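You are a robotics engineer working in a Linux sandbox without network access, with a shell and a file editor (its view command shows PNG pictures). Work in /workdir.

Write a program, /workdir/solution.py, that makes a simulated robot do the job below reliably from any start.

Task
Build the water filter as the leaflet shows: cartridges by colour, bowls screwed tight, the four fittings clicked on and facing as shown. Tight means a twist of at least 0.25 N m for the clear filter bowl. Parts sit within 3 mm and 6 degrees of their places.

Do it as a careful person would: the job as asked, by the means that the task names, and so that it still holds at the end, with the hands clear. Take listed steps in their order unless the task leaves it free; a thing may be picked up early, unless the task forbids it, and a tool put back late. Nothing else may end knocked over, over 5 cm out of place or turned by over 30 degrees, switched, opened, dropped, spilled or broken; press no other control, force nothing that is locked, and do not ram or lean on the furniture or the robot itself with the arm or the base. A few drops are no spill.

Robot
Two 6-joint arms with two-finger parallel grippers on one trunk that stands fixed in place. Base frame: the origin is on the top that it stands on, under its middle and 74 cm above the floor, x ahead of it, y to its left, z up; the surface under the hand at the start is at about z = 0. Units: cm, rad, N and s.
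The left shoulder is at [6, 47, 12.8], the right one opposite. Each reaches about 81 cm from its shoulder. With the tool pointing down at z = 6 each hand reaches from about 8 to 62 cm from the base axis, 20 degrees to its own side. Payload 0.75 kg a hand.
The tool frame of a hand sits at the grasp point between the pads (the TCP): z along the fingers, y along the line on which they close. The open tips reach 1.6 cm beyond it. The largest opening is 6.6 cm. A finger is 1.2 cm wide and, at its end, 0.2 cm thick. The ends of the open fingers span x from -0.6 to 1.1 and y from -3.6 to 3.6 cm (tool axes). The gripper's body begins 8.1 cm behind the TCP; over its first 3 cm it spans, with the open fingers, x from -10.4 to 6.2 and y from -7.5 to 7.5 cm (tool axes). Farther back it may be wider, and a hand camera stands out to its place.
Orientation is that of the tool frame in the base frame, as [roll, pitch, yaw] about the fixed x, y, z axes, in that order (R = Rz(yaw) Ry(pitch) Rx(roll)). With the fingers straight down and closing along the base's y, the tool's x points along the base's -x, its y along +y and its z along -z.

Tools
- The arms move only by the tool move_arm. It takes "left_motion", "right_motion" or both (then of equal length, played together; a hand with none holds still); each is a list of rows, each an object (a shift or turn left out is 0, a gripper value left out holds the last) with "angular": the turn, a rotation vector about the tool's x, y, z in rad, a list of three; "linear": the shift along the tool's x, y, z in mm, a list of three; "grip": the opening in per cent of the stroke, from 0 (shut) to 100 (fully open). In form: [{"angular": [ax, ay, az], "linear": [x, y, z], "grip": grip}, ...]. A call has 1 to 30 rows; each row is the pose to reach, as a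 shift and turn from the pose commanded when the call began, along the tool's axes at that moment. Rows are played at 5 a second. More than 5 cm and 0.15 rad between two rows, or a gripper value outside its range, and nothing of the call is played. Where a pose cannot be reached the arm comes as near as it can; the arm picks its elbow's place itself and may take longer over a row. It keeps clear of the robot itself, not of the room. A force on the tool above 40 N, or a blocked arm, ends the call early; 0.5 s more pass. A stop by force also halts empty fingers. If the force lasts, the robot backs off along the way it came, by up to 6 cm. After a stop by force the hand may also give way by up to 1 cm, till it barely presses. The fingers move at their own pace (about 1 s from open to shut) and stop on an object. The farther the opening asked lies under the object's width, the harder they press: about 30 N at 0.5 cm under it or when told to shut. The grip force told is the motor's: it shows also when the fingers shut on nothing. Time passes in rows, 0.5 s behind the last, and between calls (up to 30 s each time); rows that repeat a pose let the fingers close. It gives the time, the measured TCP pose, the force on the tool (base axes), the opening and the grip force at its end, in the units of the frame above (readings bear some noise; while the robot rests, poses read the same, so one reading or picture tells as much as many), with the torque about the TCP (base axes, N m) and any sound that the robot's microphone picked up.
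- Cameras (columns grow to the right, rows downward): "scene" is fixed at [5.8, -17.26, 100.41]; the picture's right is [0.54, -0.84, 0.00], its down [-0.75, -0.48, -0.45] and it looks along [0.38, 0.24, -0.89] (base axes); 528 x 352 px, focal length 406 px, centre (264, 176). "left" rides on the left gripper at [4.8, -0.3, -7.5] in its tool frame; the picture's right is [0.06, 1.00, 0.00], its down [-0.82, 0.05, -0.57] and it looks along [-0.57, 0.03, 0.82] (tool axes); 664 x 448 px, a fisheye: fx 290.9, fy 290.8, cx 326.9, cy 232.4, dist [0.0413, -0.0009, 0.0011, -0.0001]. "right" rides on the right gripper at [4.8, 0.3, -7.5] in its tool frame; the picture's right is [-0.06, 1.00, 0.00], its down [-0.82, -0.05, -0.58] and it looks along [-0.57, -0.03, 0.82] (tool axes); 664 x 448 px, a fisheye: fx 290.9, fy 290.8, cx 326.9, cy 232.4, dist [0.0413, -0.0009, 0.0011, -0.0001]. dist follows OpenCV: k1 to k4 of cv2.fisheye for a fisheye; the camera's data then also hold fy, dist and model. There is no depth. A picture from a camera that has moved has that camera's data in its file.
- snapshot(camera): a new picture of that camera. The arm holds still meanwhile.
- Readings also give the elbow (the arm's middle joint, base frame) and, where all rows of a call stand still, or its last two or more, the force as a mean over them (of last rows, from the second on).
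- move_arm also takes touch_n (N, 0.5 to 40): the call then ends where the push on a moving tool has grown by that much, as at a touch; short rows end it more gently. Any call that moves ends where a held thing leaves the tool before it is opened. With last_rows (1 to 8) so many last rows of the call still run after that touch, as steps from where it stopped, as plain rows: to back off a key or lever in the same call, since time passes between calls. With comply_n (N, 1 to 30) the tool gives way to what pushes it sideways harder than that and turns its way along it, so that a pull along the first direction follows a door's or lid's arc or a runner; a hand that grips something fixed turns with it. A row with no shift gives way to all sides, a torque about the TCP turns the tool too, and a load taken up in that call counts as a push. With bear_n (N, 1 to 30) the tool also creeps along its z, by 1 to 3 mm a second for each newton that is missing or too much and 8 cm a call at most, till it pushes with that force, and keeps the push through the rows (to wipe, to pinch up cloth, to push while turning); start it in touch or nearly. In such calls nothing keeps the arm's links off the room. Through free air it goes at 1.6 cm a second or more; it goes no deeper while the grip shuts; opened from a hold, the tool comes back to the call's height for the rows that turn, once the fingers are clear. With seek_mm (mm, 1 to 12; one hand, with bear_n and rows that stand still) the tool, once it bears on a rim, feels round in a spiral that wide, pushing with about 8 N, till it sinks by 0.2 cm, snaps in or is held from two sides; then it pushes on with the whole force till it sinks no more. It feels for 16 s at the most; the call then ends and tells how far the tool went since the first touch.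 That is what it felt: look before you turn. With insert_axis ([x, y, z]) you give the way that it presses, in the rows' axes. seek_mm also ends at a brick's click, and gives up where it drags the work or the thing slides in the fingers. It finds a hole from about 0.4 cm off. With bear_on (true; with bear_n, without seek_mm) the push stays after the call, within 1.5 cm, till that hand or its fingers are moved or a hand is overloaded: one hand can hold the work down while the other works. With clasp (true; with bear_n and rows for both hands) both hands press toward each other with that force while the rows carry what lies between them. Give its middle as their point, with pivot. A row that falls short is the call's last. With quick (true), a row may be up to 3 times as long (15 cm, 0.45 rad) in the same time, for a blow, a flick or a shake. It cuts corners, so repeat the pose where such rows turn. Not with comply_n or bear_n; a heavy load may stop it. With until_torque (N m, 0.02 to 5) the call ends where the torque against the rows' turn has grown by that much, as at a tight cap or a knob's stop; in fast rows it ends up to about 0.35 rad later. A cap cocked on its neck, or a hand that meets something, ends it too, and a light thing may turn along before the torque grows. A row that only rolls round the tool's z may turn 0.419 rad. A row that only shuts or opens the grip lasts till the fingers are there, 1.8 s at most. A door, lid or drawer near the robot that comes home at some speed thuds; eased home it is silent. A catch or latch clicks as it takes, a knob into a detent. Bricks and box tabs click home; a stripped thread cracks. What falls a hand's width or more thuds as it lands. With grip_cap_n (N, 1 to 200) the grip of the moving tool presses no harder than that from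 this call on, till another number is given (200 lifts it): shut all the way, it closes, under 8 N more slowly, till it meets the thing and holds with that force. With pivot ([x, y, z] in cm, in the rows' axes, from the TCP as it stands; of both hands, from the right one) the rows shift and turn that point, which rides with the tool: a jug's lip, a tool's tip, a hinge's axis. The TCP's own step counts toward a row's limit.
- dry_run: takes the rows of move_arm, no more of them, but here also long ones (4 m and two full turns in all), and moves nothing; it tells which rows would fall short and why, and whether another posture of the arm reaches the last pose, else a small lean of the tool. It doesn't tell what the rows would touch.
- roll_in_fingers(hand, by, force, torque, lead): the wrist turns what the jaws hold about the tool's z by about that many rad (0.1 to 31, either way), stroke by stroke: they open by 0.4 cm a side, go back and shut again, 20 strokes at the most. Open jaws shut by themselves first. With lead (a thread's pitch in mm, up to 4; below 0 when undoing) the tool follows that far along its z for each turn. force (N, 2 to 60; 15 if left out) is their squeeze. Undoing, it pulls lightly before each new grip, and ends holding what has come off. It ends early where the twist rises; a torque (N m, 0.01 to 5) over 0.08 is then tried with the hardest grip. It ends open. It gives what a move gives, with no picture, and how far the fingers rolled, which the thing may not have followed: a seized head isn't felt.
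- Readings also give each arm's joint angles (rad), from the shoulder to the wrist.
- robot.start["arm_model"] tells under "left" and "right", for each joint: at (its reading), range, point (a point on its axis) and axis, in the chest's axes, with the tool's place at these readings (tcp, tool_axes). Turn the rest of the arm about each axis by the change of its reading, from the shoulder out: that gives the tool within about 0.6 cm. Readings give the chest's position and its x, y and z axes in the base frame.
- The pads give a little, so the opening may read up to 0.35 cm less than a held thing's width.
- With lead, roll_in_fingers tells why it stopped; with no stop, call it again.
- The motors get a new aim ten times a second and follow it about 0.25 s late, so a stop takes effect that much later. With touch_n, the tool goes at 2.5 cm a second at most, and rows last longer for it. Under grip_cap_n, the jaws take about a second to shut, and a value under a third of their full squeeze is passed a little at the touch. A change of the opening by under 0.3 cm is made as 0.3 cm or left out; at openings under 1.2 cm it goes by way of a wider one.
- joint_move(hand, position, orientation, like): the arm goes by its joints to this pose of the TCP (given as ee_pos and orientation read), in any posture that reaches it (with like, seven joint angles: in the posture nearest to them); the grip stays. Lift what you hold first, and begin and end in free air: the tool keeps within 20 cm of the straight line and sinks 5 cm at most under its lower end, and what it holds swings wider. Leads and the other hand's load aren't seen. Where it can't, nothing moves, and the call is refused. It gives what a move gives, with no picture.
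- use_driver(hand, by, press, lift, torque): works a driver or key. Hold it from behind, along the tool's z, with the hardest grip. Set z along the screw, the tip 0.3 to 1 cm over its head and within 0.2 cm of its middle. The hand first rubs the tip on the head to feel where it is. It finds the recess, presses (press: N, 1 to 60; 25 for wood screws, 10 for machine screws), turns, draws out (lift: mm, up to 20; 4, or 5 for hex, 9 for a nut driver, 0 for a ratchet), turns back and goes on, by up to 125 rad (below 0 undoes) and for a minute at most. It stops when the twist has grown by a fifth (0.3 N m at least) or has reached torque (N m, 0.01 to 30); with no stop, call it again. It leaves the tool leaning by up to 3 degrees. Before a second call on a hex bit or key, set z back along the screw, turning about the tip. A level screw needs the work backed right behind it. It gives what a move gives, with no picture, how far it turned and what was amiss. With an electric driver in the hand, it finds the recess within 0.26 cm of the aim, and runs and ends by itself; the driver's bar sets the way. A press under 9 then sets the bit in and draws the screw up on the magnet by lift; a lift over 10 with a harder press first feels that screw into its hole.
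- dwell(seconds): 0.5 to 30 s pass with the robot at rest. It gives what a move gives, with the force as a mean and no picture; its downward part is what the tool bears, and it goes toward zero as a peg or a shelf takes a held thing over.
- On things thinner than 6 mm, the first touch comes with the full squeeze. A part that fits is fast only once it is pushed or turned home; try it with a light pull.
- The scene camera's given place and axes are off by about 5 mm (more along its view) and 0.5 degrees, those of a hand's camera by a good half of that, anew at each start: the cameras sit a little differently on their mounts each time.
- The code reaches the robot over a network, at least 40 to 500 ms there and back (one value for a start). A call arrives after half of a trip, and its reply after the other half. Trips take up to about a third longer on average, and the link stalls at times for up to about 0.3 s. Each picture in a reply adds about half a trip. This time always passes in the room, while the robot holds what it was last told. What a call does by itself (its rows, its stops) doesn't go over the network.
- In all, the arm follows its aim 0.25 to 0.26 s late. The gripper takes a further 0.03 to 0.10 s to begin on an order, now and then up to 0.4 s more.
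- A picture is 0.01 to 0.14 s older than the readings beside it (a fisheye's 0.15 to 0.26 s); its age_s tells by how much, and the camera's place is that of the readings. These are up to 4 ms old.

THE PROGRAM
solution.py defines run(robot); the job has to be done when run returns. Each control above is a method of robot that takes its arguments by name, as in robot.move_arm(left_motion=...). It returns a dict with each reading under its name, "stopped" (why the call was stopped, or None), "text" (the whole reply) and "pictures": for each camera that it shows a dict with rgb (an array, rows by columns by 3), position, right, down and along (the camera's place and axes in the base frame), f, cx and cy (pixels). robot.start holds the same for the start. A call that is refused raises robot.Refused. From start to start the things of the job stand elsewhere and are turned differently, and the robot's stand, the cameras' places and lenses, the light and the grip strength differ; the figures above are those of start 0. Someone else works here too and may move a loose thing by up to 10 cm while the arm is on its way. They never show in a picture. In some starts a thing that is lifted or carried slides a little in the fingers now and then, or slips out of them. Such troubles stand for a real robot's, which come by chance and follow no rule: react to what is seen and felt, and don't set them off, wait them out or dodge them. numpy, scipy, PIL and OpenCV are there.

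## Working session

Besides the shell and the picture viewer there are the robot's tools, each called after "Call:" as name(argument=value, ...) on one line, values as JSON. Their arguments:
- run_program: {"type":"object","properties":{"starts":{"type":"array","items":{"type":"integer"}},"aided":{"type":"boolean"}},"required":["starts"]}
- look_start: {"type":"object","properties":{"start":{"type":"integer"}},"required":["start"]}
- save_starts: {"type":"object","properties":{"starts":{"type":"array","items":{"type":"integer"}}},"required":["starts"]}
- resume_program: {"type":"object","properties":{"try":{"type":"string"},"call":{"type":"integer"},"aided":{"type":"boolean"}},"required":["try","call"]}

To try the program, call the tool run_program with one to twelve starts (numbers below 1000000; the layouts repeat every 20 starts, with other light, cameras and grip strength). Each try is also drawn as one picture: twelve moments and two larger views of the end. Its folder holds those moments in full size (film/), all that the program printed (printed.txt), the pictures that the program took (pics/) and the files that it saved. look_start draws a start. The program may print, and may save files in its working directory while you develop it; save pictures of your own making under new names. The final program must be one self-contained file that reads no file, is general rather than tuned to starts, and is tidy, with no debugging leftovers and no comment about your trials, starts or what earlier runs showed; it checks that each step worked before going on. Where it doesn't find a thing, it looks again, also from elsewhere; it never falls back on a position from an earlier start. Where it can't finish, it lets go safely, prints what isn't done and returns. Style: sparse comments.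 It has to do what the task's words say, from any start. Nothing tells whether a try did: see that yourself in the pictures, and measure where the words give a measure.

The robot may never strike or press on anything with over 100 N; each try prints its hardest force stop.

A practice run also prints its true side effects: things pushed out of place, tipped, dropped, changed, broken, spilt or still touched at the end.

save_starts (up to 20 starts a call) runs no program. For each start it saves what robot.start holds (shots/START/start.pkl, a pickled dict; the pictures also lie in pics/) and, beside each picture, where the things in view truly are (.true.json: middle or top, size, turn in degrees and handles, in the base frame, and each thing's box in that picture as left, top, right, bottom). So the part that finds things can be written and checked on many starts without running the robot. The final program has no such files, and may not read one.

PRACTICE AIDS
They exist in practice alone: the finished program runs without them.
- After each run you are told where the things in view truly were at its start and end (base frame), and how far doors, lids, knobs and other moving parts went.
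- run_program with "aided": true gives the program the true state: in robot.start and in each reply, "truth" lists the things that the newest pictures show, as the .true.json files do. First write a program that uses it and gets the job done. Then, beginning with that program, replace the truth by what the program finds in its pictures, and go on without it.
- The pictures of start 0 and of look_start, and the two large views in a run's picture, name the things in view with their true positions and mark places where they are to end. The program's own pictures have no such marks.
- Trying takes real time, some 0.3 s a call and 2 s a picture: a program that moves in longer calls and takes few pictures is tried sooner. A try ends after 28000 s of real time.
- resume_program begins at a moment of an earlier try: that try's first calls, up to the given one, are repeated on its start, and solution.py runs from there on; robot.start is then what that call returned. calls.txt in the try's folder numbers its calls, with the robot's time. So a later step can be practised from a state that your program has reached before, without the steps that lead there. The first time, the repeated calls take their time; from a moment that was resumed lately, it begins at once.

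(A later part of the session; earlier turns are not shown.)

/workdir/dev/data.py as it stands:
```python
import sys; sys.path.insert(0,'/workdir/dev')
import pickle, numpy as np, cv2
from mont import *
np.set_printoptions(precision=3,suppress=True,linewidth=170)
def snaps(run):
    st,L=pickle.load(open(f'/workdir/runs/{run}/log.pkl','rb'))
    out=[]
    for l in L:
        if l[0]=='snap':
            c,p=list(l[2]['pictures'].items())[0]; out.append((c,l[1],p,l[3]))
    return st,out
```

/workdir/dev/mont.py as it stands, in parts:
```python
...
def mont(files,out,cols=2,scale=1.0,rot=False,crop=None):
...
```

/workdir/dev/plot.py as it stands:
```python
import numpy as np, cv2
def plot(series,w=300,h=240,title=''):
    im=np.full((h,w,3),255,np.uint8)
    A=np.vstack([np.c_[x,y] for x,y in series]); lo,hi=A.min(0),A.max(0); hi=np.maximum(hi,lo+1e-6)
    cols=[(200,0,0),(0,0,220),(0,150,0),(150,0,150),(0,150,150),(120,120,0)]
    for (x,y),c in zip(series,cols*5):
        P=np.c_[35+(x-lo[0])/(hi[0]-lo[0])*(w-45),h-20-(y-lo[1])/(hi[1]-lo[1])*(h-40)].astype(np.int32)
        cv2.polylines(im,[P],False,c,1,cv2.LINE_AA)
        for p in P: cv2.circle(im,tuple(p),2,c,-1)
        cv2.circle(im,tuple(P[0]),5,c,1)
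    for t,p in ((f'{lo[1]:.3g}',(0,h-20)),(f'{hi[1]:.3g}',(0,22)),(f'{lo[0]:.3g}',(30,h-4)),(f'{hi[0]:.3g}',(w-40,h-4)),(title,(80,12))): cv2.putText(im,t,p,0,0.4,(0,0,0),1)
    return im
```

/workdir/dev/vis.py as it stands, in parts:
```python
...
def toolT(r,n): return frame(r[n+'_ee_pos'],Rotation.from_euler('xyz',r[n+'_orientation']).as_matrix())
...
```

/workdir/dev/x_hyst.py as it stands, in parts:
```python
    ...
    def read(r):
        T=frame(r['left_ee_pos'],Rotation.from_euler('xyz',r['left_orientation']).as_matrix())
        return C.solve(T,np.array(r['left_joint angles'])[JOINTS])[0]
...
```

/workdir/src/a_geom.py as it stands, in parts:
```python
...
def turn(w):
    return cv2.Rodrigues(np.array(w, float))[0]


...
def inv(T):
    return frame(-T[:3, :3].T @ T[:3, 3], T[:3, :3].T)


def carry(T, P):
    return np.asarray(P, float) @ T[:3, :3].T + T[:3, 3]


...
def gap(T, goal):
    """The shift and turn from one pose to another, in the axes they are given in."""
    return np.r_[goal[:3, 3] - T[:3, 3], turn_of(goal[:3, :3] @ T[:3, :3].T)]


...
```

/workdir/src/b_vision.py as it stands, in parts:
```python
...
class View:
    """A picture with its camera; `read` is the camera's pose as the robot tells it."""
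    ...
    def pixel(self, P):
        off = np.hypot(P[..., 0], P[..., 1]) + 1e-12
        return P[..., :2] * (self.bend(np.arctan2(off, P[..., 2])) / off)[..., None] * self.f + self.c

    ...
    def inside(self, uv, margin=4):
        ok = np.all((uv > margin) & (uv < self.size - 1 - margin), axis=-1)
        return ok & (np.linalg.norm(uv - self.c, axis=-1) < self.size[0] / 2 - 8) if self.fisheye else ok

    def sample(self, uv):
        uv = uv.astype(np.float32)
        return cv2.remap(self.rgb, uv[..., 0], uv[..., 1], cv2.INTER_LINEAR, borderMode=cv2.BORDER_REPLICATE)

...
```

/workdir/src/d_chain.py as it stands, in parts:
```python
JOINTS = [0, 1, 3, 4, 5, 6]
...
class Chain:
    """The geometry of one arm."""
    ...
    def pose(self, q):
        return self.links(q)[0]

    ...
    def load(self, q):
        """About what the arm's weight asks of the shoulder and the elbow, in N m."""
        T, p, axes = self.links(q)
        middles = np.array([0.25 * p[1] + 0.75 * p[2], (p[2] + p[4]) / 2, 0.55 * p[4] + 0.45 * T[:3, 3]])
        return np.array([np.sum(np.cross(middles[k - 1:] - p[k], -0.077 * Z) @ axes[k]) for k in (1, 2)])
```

View /workdir/v/a.png

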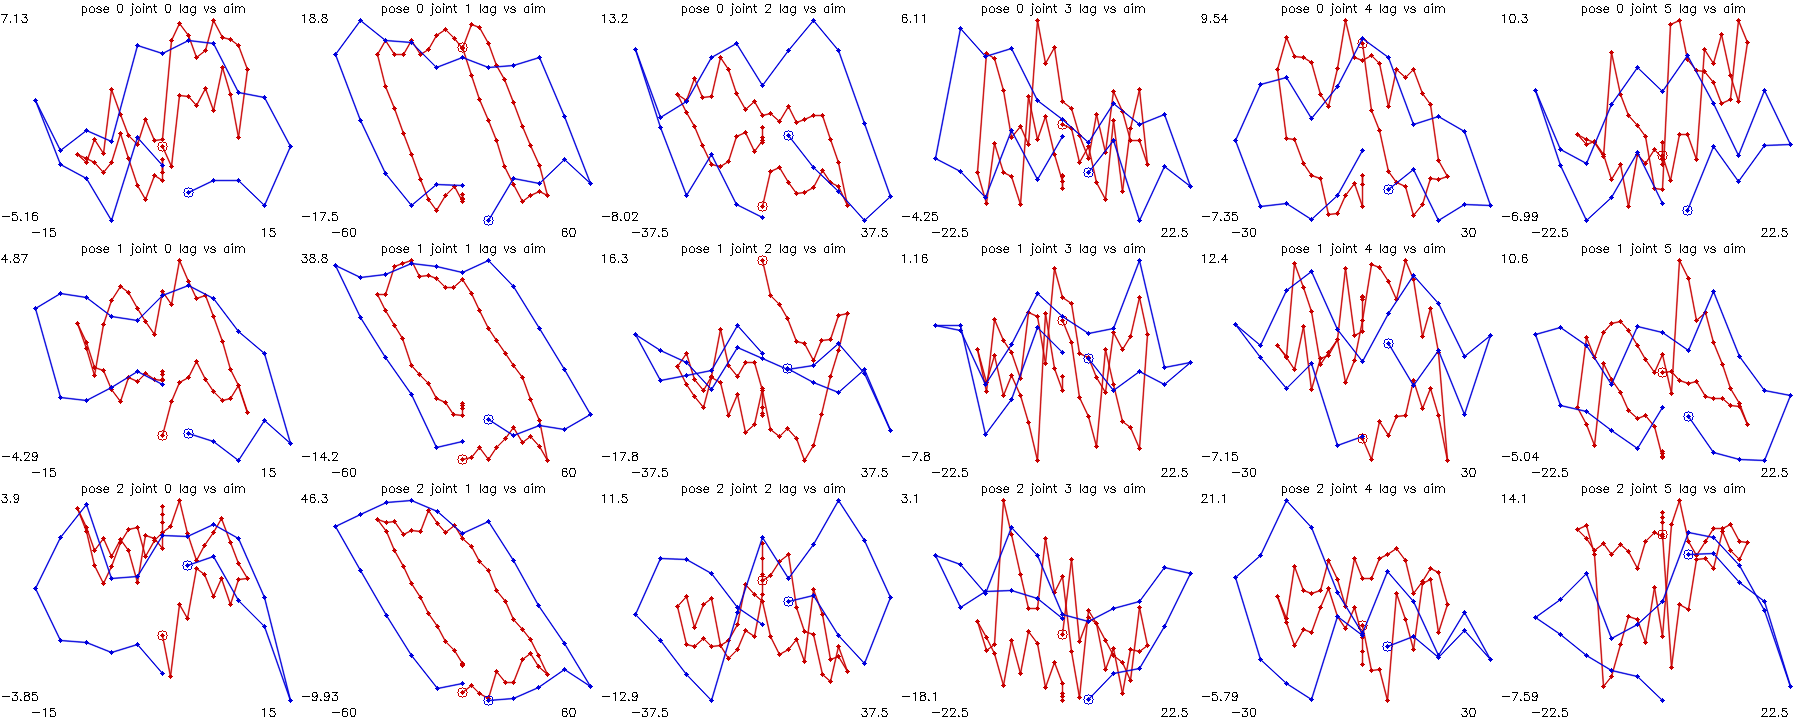

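```bash
cd /workdir && cat > /tmp/h2.py <<'E'
import sys; sys.path.insert(0,'/workdir/dev')
from vis import *
exec(open('src/d_chain.py').read())
from plot import *
L=pickle.load(open('runs/005_start0/log.pkl','rb'))
C=Chain(pickle.load(open('shots/0/start.pkl','rb')),'left')
ims=[]
for j in range(3):
    M=[l for l in L if l[0][0]==j]
    G=[]
    for l in M:
        A,T=C.pose(l[1]),C.pose(l[3]); g=gap(A,T); R=turn(Z*(l[1][0]-np.pi/2))
        G.append(np.r_[10*R.T@g[:3],1e3*R.T@g[3:]])
    G=np.array(G)
    for k in range(6): ims.append(plot([(np.arange(len(G)),G[:,k])],title=f'pose {j} '+'rad tan z wrad wtan wz'.split()[k]))
    if j==0:
        for l in M[:16]: print((1e3*(l[3]-M[0][1])).round(1),np.array(l[4])[JOINTS],l[5])
mont(ims,'v/a.png',cols=6)
E
python3 /tmp/h2.py
```

```text
[-0.6 13.8 -6.6  0.7  7.6 -1.5] [ 0.668 -0.131  1.958  0.002  1.332  0.667] [7.5, -6.6, 2.5]
[-0.9 12.8 -0.4  2.   3.9 -2.1] [ 0.668 -0.133  1.963  0.002  1.326  0.667] [7.7, -5.4, 2.6]
[ 4.5 12.3  2.6  1.8  4.2  3.4] [ 0.674 -0.133  1.967  0.002  1.326  0.672] [6.7, -4.2, 1.8]
[ 5.4 12.5  3.5  4.   2.7  4.9] [ 0.674 -0.133  1.969  0.003  1.326  0.672] [3.9, -3.1, 2.0]
[ 5.9 12.9  4.8  3.7  3.8  4.2] [ 0.674 -0.133  1.97   0.005  1.326  0.672] [4.1, -2.7, 2.7]
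[ 7.9 12.2  7.4  4.3  5.5 15.3] [ 0.677 -0.133  1.972  0.005  1.328  0.682] [2.6, -0.7, 1.4]
[ 7.6 12.9 10.4  9.9  5.  15.5] [ 0.677 -0.133  1.976  0.01   1.328  0.682] [0.6, -1.7, 2.9]
[11.2 13.9 14.7  7.7  8.  19.5] [ 0.681 -0.133  1.979  0.009  1.332  0.688] [1.2, 0.0, 1.7]
[10.6 18.9 16.  12.5 12.2 17.5] [ 0.681 -0.126  1.981  0.012  1.335  0.688] [-0.3, -0.1, 1.1]
[ 8.9 23.7 18.1 16.  14.1 16.7] [ 0.679 -0.122  1.983  0.014  1.337  0.686] [-0.1, 0.2, 1.7]
[14.1 27.1 18.6 13.6 16.3 23.3] [ 0.684 -0.119  1.984  0.014  1.337  0.691] [0.7, 0.7, 2.6]
[14.6 28.5 20.6 13.4 15.7 23.7] [ 0.684 -0.117  1.986  0.014  1.339  0.691] [-2.1, -0.1, 1.6]
[13.9 28.  20.5 11.9 18.4 15.4] [ 0.682 -0.117  1.986  0.012  1.34   0.682] [-0.6, 0.8, -0.3]
[13.  27.5 20.6 11.9 17.4 13.6] [ 0.682 -0.117  1.984  0.012  1.34   0.682] [-3.6, 1.5, -2.9]
[13.1 27.8 18.1 11.4 17.4 13.9] [ 0.682 -0.117  1.983  0.012  1.34   0.682] [-3.5, 1.7, -4.3]
[10.2 28.1 15.1  6.7 14.7 13.3] [ 0.681 -0.117  1.981  0.007  1.337  0.681] [-0.3, -0.1, -1.9]
```

View /workdir/v/a.png

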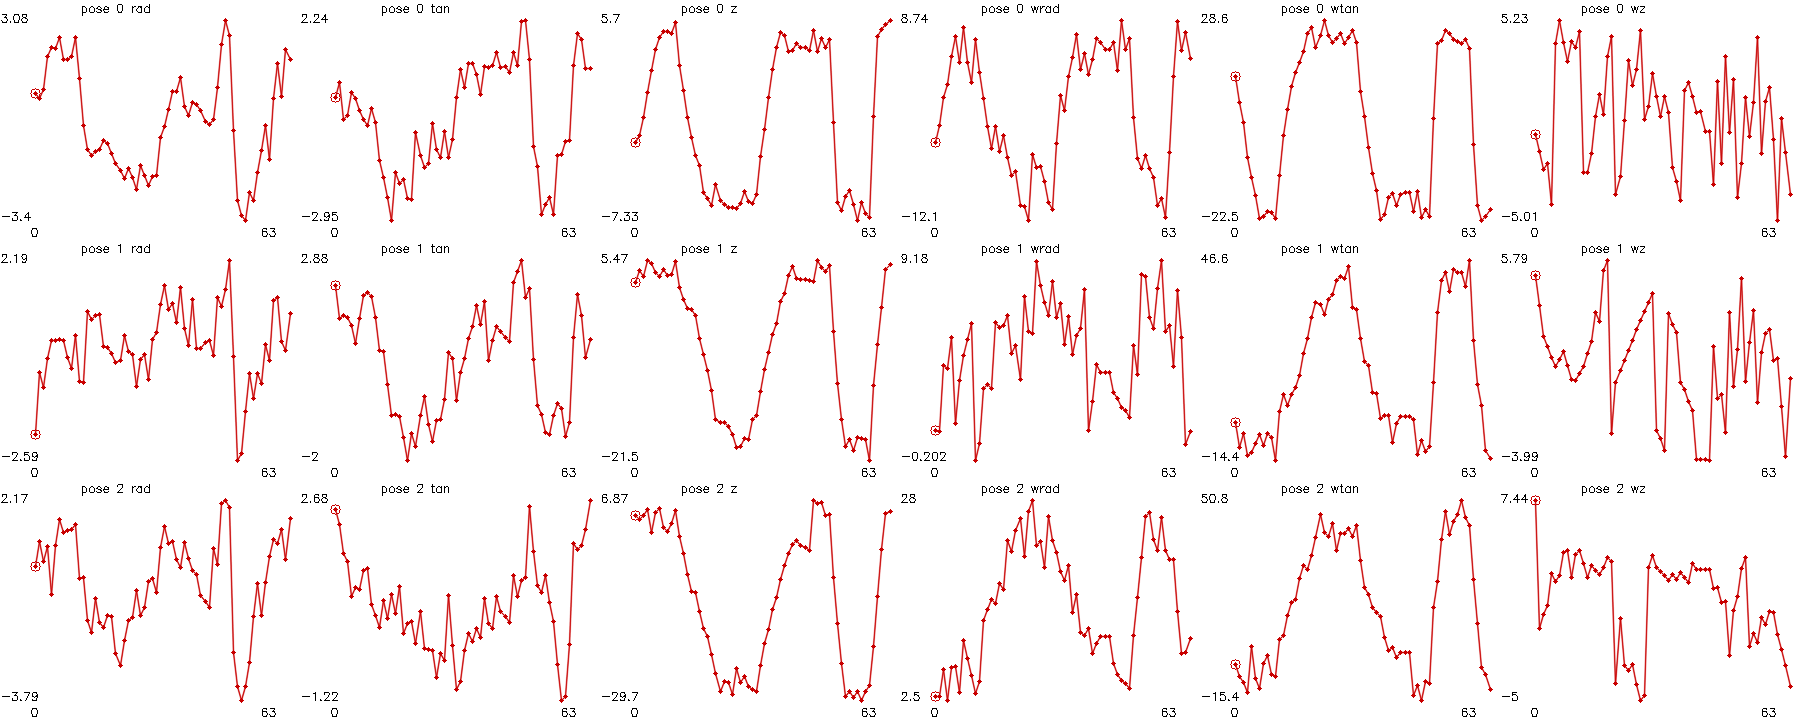

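```bash
cd /workdir && cat > /tmp/m2.py <<'E'
import sys; sys.path.insert(0,'/workdir/dev')
from vis import *
st,S=snaps('004_start0')
ims=[]
for i in [47,48,49]:
    v=View(S[i][2]); im=(255*(v.rgb/255)**0.55).astype(np.uint8); im=cv2.resize(im,None,fx=2,fy=2,interpolation=cv2.INTER_CUBIC)
    T=inv(v.read)@toolT(S[i][3],'right')
    for P,c in (([[0,0,0]],(255,0,0)),([[4.8,0,-7.5]],(0,255,0)),([[x,y,z] for x in (-10.4,6.2) for y in (-7.5,7.5) for z in (-8.1,-11.1)],(255,255,0)),([[0,0,-z] for z in (5,10,15,20)],(0,255,255))):
        for u in v.pixel(carry(T,P)): cv2.circle(im,tuple((u*2).astype(int)),4,c,-1)
    ims.append(np.ascontiguousarray(im[::-1,::-1][0:700,200:1100]))
mont(ims,'v/a.png',cols=2)
for s in range(20):
    r=pickle.load(open(f'shots/{s}/start.pkl','rb')); t=json.load(open(f'shots/{s}/pics/000_scene.true.json'))['things'][0]['centre'] if (json:=__import__('json')) else 0
    out=[]
    for n in ('left','right','scene'):
        v=View(r['pictures'][n]); G=np.array([[t[0]+x,t[1]+y,1] for x in np.arange(-10,0,.5) for y in np.arange(14,30,.5)])*([1,1,1]); 
        if n=='right': G[:,1]=2*t[1]-G[:,1]
        uv=v.pixel(carry(inv(v.read),G)); m=np.median(v.sample(uv[v.inside(uv)][None])[0],axis=0) if v.inside(uv).any() else np.zeros(3)
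        a=v.rgb.reshape(-1,3); 
        out.append(f'{m.round()} {np.log((m+12)/(m[1]+12))[[0,2]].round(2)}')
    print(s,*out)
E
python3 /tmp/m2.py
```

```text
0 [170. 170. 161.] [-0.   -0.05] [158. 156. 143.] [ 0.01 -0.08] [154. 149. 138.] [ 0.03 -0.07]
1 [213. 207. 196.] [ 0.03 -0.05] [182. 181. 164.] [ 0.01 -0.09] [172. 174. 164.] [-0.01 -0.06]
2 [163. 169. 171.] [-0.03  0.01] [178. 180. 169.] [-0.01 -0.06] [144. 148. 148.] [-0.02  0.  ]
3 [153. 158. 157.] [-0.03 -0.01] [143. 149. 144.] [-0.04 -0.03] [116. 123. 122.] [-0.05 -0.01]
4 [198. 187. 178.] [ 0.05 -0.05] [200. 190. 170.] [ 0.05 -0.11] [165. 156. 144.] [ 0.05 -0.07]
5 [145. 139. 128.] [ 0.04 -0.08] [184. 173. 154.] [ 0.06 -0.11] [142. 141. 127.] [ 0.01 -0.09]
6 [146. 143. 136.] [ 0.02 -0.05] [145. 148. 140.] [-0.02 -0.05] [144. 138. 127.] [ 0.04 -0.08]
7 [135. 137. 130.] [-0.02 -0.05] [169. 169. 155.] [ 0.   -0.08] [133. 134. 123.] [-0.01 -0.08]
8 [187. 186. 182.] [ 0.01 -0.02] [177. 177. 169.] [-0.   -0.05] [152. 151. 144.] [ 0.01 -0.04]
9 [141. 143. 137.] [-0.01 -0.04] [169. 165. 149.] [ 0.02 -0.1 ] [140. 145. 139.] [-0.03 -0.04]
10 [140. 138. 137.] [ 0.01 -0.01] [160. 174. 169.] [-0.08 -0.03] [128. 127. 126.] [ 0.01 -0.01]
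11 [127. 133. 129.] [-0.04 -0.02] [161. 166. 157.] [-0.03 -0.05] [113. 114. 107.] [-0.02 -0.06]
12 [164. 165. 157.] [-0.   -0.05] [162. 162. 154.] [-0.   -0.04] [145. 143. 134.] [ 0.01 -0.06]
13 [160. 160. 153.] [-0.   -0.04] [159. 159. 151.] [ 0.   -0.05] [130. 133. 127.] [-0.02 -0.04]
14 [119. 116. 107.] [ 0.02 -0.07] [187. 192. 179.] [-0.02 -0.06] [93. 92. 90.] [ 0.01 -0.02]
15 [121. 131. 133.] [-0.07  0.01] [154. 163. 160.] [-0.05 -0.01] [133. 140. 137.] [-0.04 -0.02]
16 [148. 137. 130.] [ 0.07 -0.04] [144. 150. 146.] [-0.04 -0.02] [130. 128. 120.] [ 0.01 -0.06]
17 [155. 153. 144.] [ 0.01 -0.05] [186. 185. 173.] [ 0.   -0.07] [143. 146. 138.] [-0.02 -0.05]
18 [155. 155. 145.] [-0.   -0.06] [168. 170. 155.] [-0.01 -0.09] [150. 149. 138.] [ 0.01 -0.07]
19 [118. 114. 103.] [ 0.03 -0.09] [118. 117. 101.] [ 0.01 -0.13] [109. 104.  95.] [ 0.04 -0.08]
```

View /workdir/v/a.png

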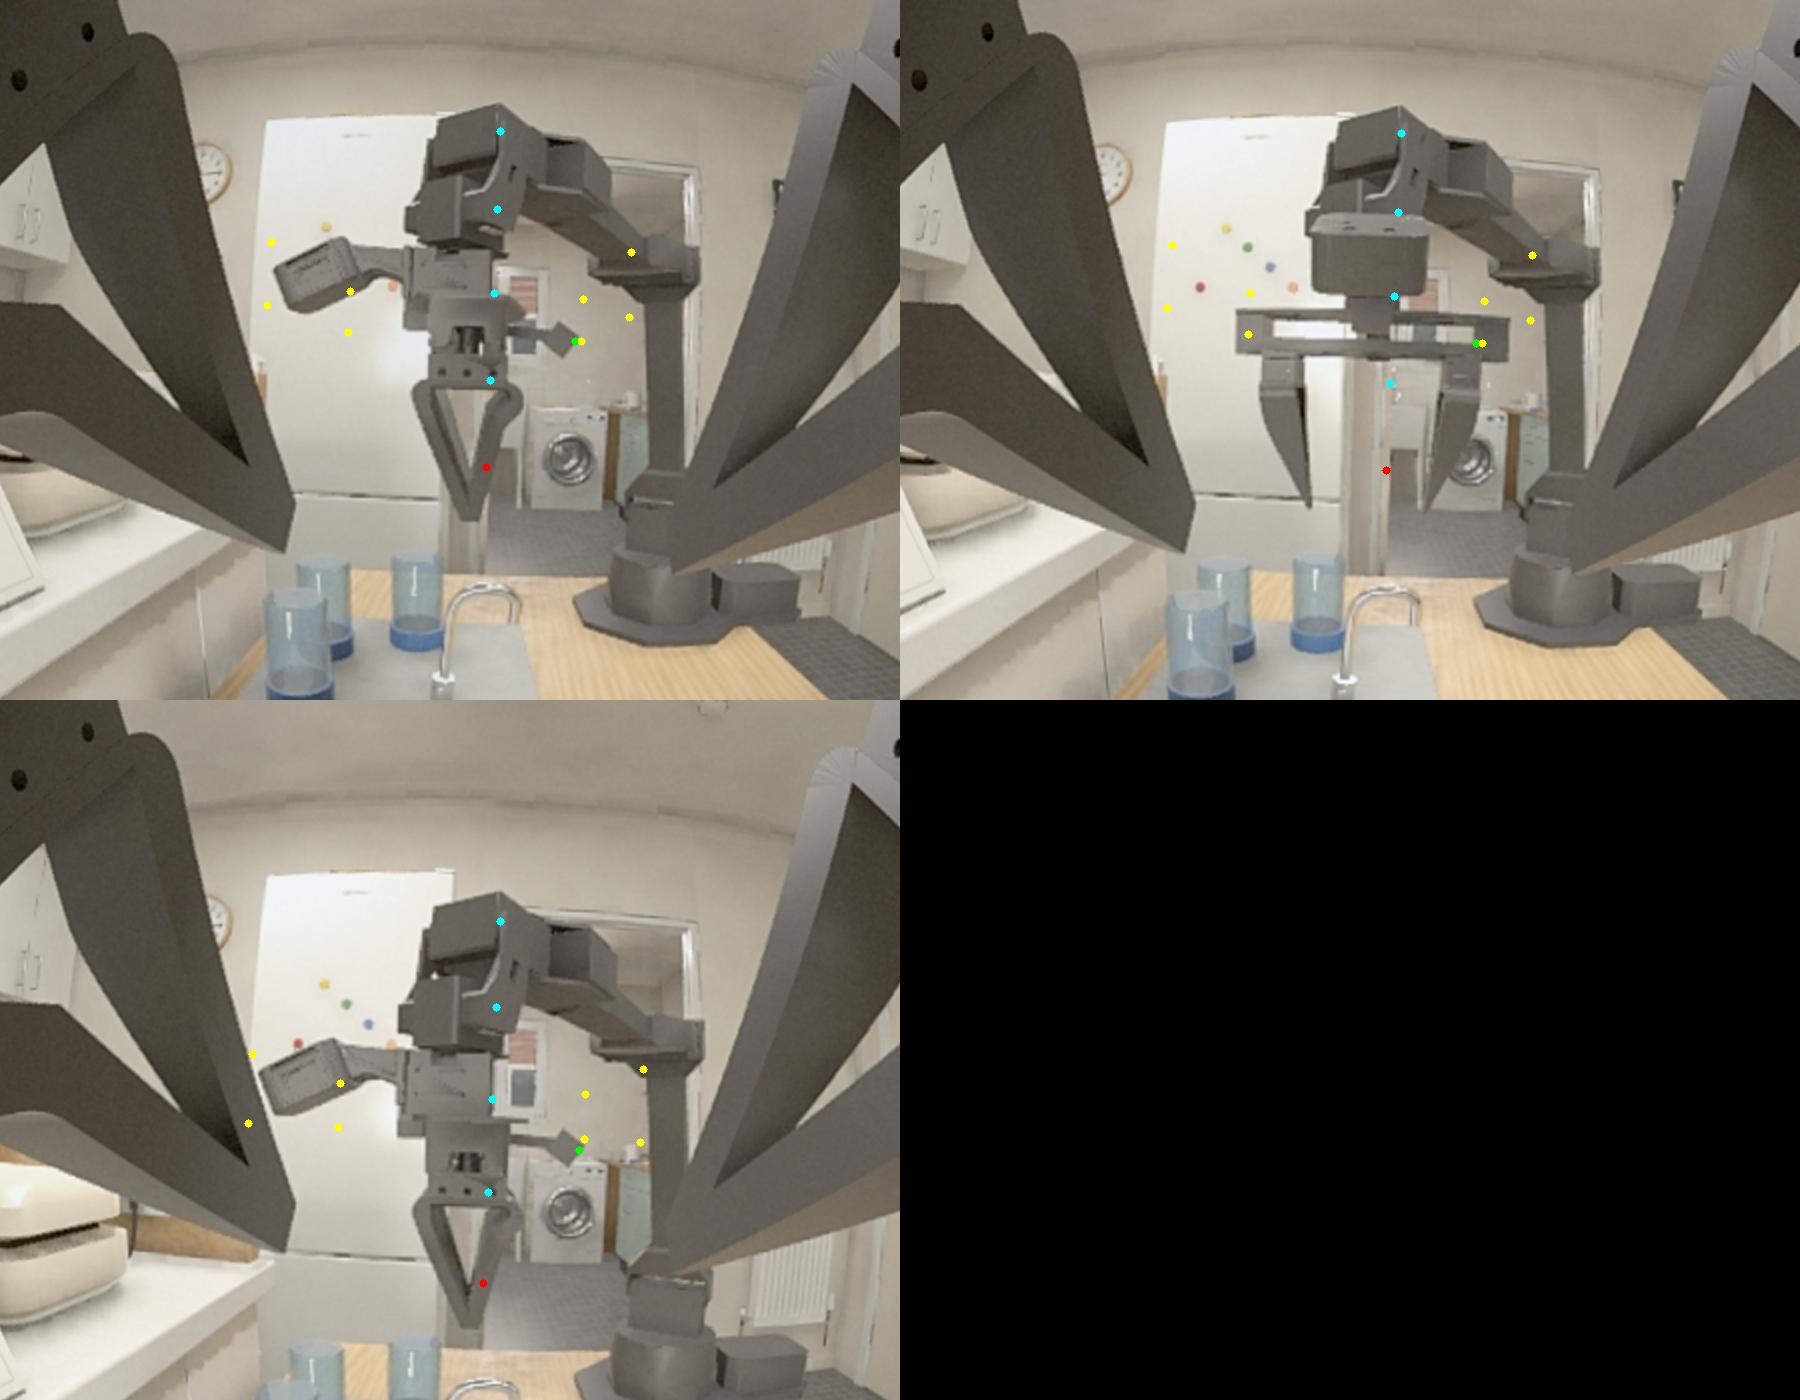

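```bash
cd /workdir && ls /tmp/*.py; cat /tmp/t2.py; grep -n "def base" -A14 /tmp/t1.py | head -40
```

```text
/tmp/f1.py
/tmp/f2.py
/tmp/h1.py
/tmp/h2.py
/tmp/m.py
/tmp/m1.py
/tmp/m2.py
/tmp/r1.py
/tmp/t.py
/tmp/t2.py
import sys; sys.path.insert(0,'/workdir/dev')
from vis import *
st,S=snaps('004_start0')
cams=pickle.load(open('/tmp/cams.pkl','rb'))
def mv(P,T):
    out=[]
    for p in P:
        out.append(Solid(carry(T,p.points),p.colour,p.weight))
    return out
h=2.6
BASE=[block([-6.4,-13.8,0.25],[6.4,13.8,h],'white',0.35,0.5)]
for k,c in zip((1,0,-1),('yellow','dark','green')): BASE.append(block([-1.76-.847,k*8.6-1.293,h-0.01],[-1.76+.847,k*8.6+1.293,h+0.01],c))
for y in (11.6,4.3,-4.3,-11.6): BASE.append(lathe([(.487,0),(.487,1.08),(.365,1.29)],'yellow',(-4.41,y,h)))
def socket(d):
    P=[]
    for k in (1,0,-1):
        P.append(lathe([(d['ri'],-0.005),(d['ri'],0.005)],'dark',(d['sx'],k*8.6,d['ch'])))
    return BASE+P
def plug(d):
    P=[]
    for k in range(3):
        at=np.array([d['x'],d['y']+7.5*k,0])
        P+=[lathe([(d['fr'],d['f0']),(d['fr'],d['f1']-d['fc']),(d['fr']-d['fc'],d['f1'])],'blue',at),lathe([(d['kr'],d['f1']),(d['kr'],d['top']-d['kc']),(d['kr']-d['kc'],d['top'])],'blue',at)]
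    return BASE+P
def cart(d):
    P=[]
    for k,c in enumerate(('green','yellow','dark')):
        at=np.array([d['x'],d['y']+7.5*k,0])
        P+=[lathe([(d['r'],0),(d['r'],d['c0'])],'white',at,weight=0.3),lathe([(d['rb'],d['c0']),(d['rb'],d['c1'])],c,at),lathe([(d['r'],d['c1']),(d['r'],d['top'])],'white',at),lathe([(d['rh'],d['top']),(d['rh'],d['top']+0.01)],'dark',at)]
    return BASE+P
def ring(d):
    a=np.linspace(0,2*np.pi,25); P=[]
    for k in range(3): P+=tube(np.c_[d['x']+d['R']*np.cos(a),d['y']+7.5*k+d['R']*np.sin(a),0*a+d['z']],d['r'],'red',Z)
    return BASE+P
def bowl(d):
    P=[]
    for at in ([d['x'],d['y'],0],[d['x'],d['y']-10,0],[d['x']-9,d['y']-13.5,0]):
        P+=[lathe([(d['r'],0),(d['r'],d['c'])],'blue',at),lathe([(d['rb'],d['c']),(d['rb'],d['top']-d['k']),(d['rb']-d['k'],d['top'])],'glass',at)]
    return BASE+P
def elbow(d):
    at=np.array([d['x'],d['y'],0])
    return BASE+[lathe([(d['r'],0),(d['r'],d['sh']),(d['rt'],d['top'])],'grey',at),lathe([(d['ra'],0),(d['ra'],d['la'])],'grey',at+Z*d['za'],Y),lathe([(d['rc'],d['la']),(d['rc'],d['lc'])],'blue',at+Z*d['za'],Y)]
def gauge(d):
    at=np.array([d['x'],d['y'],0])
    return BASE+[lathe([(d['r'],0),(d['r'],d['sh'])],'dark',at),lathe([(d['R']-d['c'],d['b']),(d['R'],d['b']-d['c']),(d['R'],d['f']+d['c']),(d['R']-d['c'],d['f'])],'dark',at+Z*d['z'],X),lathe([(d['rd'],d['f']),(d['rd'],d['f']-0.05)],'white',at+Z*d['z'],X)]
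def lever(d):
    at=np.array([d['x'],d['y'],0])
    return BASE+[lathe([(d['r'],0),(d['r'],d['sh'])],'red',at),block(at+[d['f'],-d['w'],d['z0']],at+[d['b'],d['w'],d['top']],'red',d['bev'])]
def spout(d):
    a=np.linspace(0,np.pi/2,5); R=d['R']; top=d['top']; L=d['L']
    path=[(0,0,d['sh']),(0,0,4),(0,0,6),(0,0,top-R-0.1)]+[(-R+R*np.cos(t),0,top-R+R*np.sin(t)) for t in a]+[(-L+R-R*np.sin(t),0,top-R+R*np.cos(t)) for t in a]+[(-L,0,d['end'])]
    P=[lathe([(d['r'],0),(d['r'],d['sh'])],'chrome')]+tube(path,d['rt'],'chrome',Y)
    return bowl(dict(x=3,y=-20,r=2.9,c=1.8,rb=2.7,top=9.6,k=0.5))+mv(P,frame([d['x'],d['y'],0],turn([d['ax'],d['ay'],d['az']])))
jobs=dict(
socket=(socket,dict(ri=1.95,sx=2.4,ch=4.0),[1,2,3,4,5,6,7,8,11,12,30,31,32,34,35],(365,335)),
plug=(plug,dict(x=-4.55,y=18.5,fr=1.5,f0=1.1,f1=1.5,fc=0.08,kr=0.8,top=2.5,kc=0.1),[13,14,15,16,17,18,2,3,4,12],0),
cart=(cart,dict(x=3.45,y=18.5,r=1.85,rb=1.8,c0=0.6,c1=7.2,top=7.8,rh=0.6),[19,18,13,14,15,21,0,3,10],0),
ring=(ring,dict(x=-13.05,y=18.45,R=2.63,r=0.22,z=1.0),[15,16,17,20,21,14,3,4],0),
bowl=(bowl,dict(x=3.05,y=-20,r=2.9,c=1.8,rb=2.7,top=9.6,k=0.4),[45,46,41,42,43,39,30,32,7],0),
elbow=(elbow,dict(x=-13.03,y=8,r=1.0,sh=2.9,rt=0.65,top=3.2,ra=0.78,la=2.3,za=2.4,rc=0.65,lc=2.6),[20,21,22,15,16,17,36,37],0),
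gauge=(gauge,dict(x=-13,y=-1,r=0.95,sh=2.1,R=1.7,c=0.12,b=0.7,f=-0.7,z=3.7,rd=1.5),[36,23,37,38,20,21,22,39],0),
lever=(lever,dict(x=-11.7,y=-9.5,r=1.0,sh=2.1,f=-3.4,b=1.0,w=0.5,z0=2.1,top=3.0,bev=0.2),[40,39,38,37,36,23,41,42,44],0),
spout=(spout,dict(x=-9.1,y=-21.4,ax=0.02,ay=-0.06,az=0,r=1.0,sh=2.2,R=2.0,top=10.5,L=5.2,end=8,rt=0.5),[43,42,41,40,44,23,38,36],0))
ims=[];out={}
for n in sys.argv[1:]:
    f,D0,idx,_=jobs[n]; V=[View(S[i][2]) for i in idx]
    print(n,end=' ')
    D,Ts,E=bundle(f,D0,[k for k in D0 if (n,k) not in [('bowl','c'),('elbow','la')]],V,[cams[i][0]@frame(-0.25*Z) for i in idx],[cams[i][1] for i in idx],(5,4,3,3,2,2) if n!='spout' else (8,6,5,4,4,3,3,2,2))
    for k in (0,1):
        e=E[k]; m=e.index>=len(BASE)+(6 if n=='spout' else 0); u=np.array([663,447])-e.uv[m]; c=u[np.argsort(np.abs(u[:,0]-332))[:max(10,m.sum()//(3 if n in('plug','cart','ring','bowl','socket') else 1))]]
        c=(c.min(0)+c.max(0))/2; x0=int(np.clip(c[0]-85,0,494)); y0=int(np.clip(c[1]-85,0,278))
        ims.append(draw(V[k],[e],2.5,(x0,y0,x0+170,y0+170)))
mont(ims,'v/a.png',4)grep: /tmp/t1.py: No such file or directory
```

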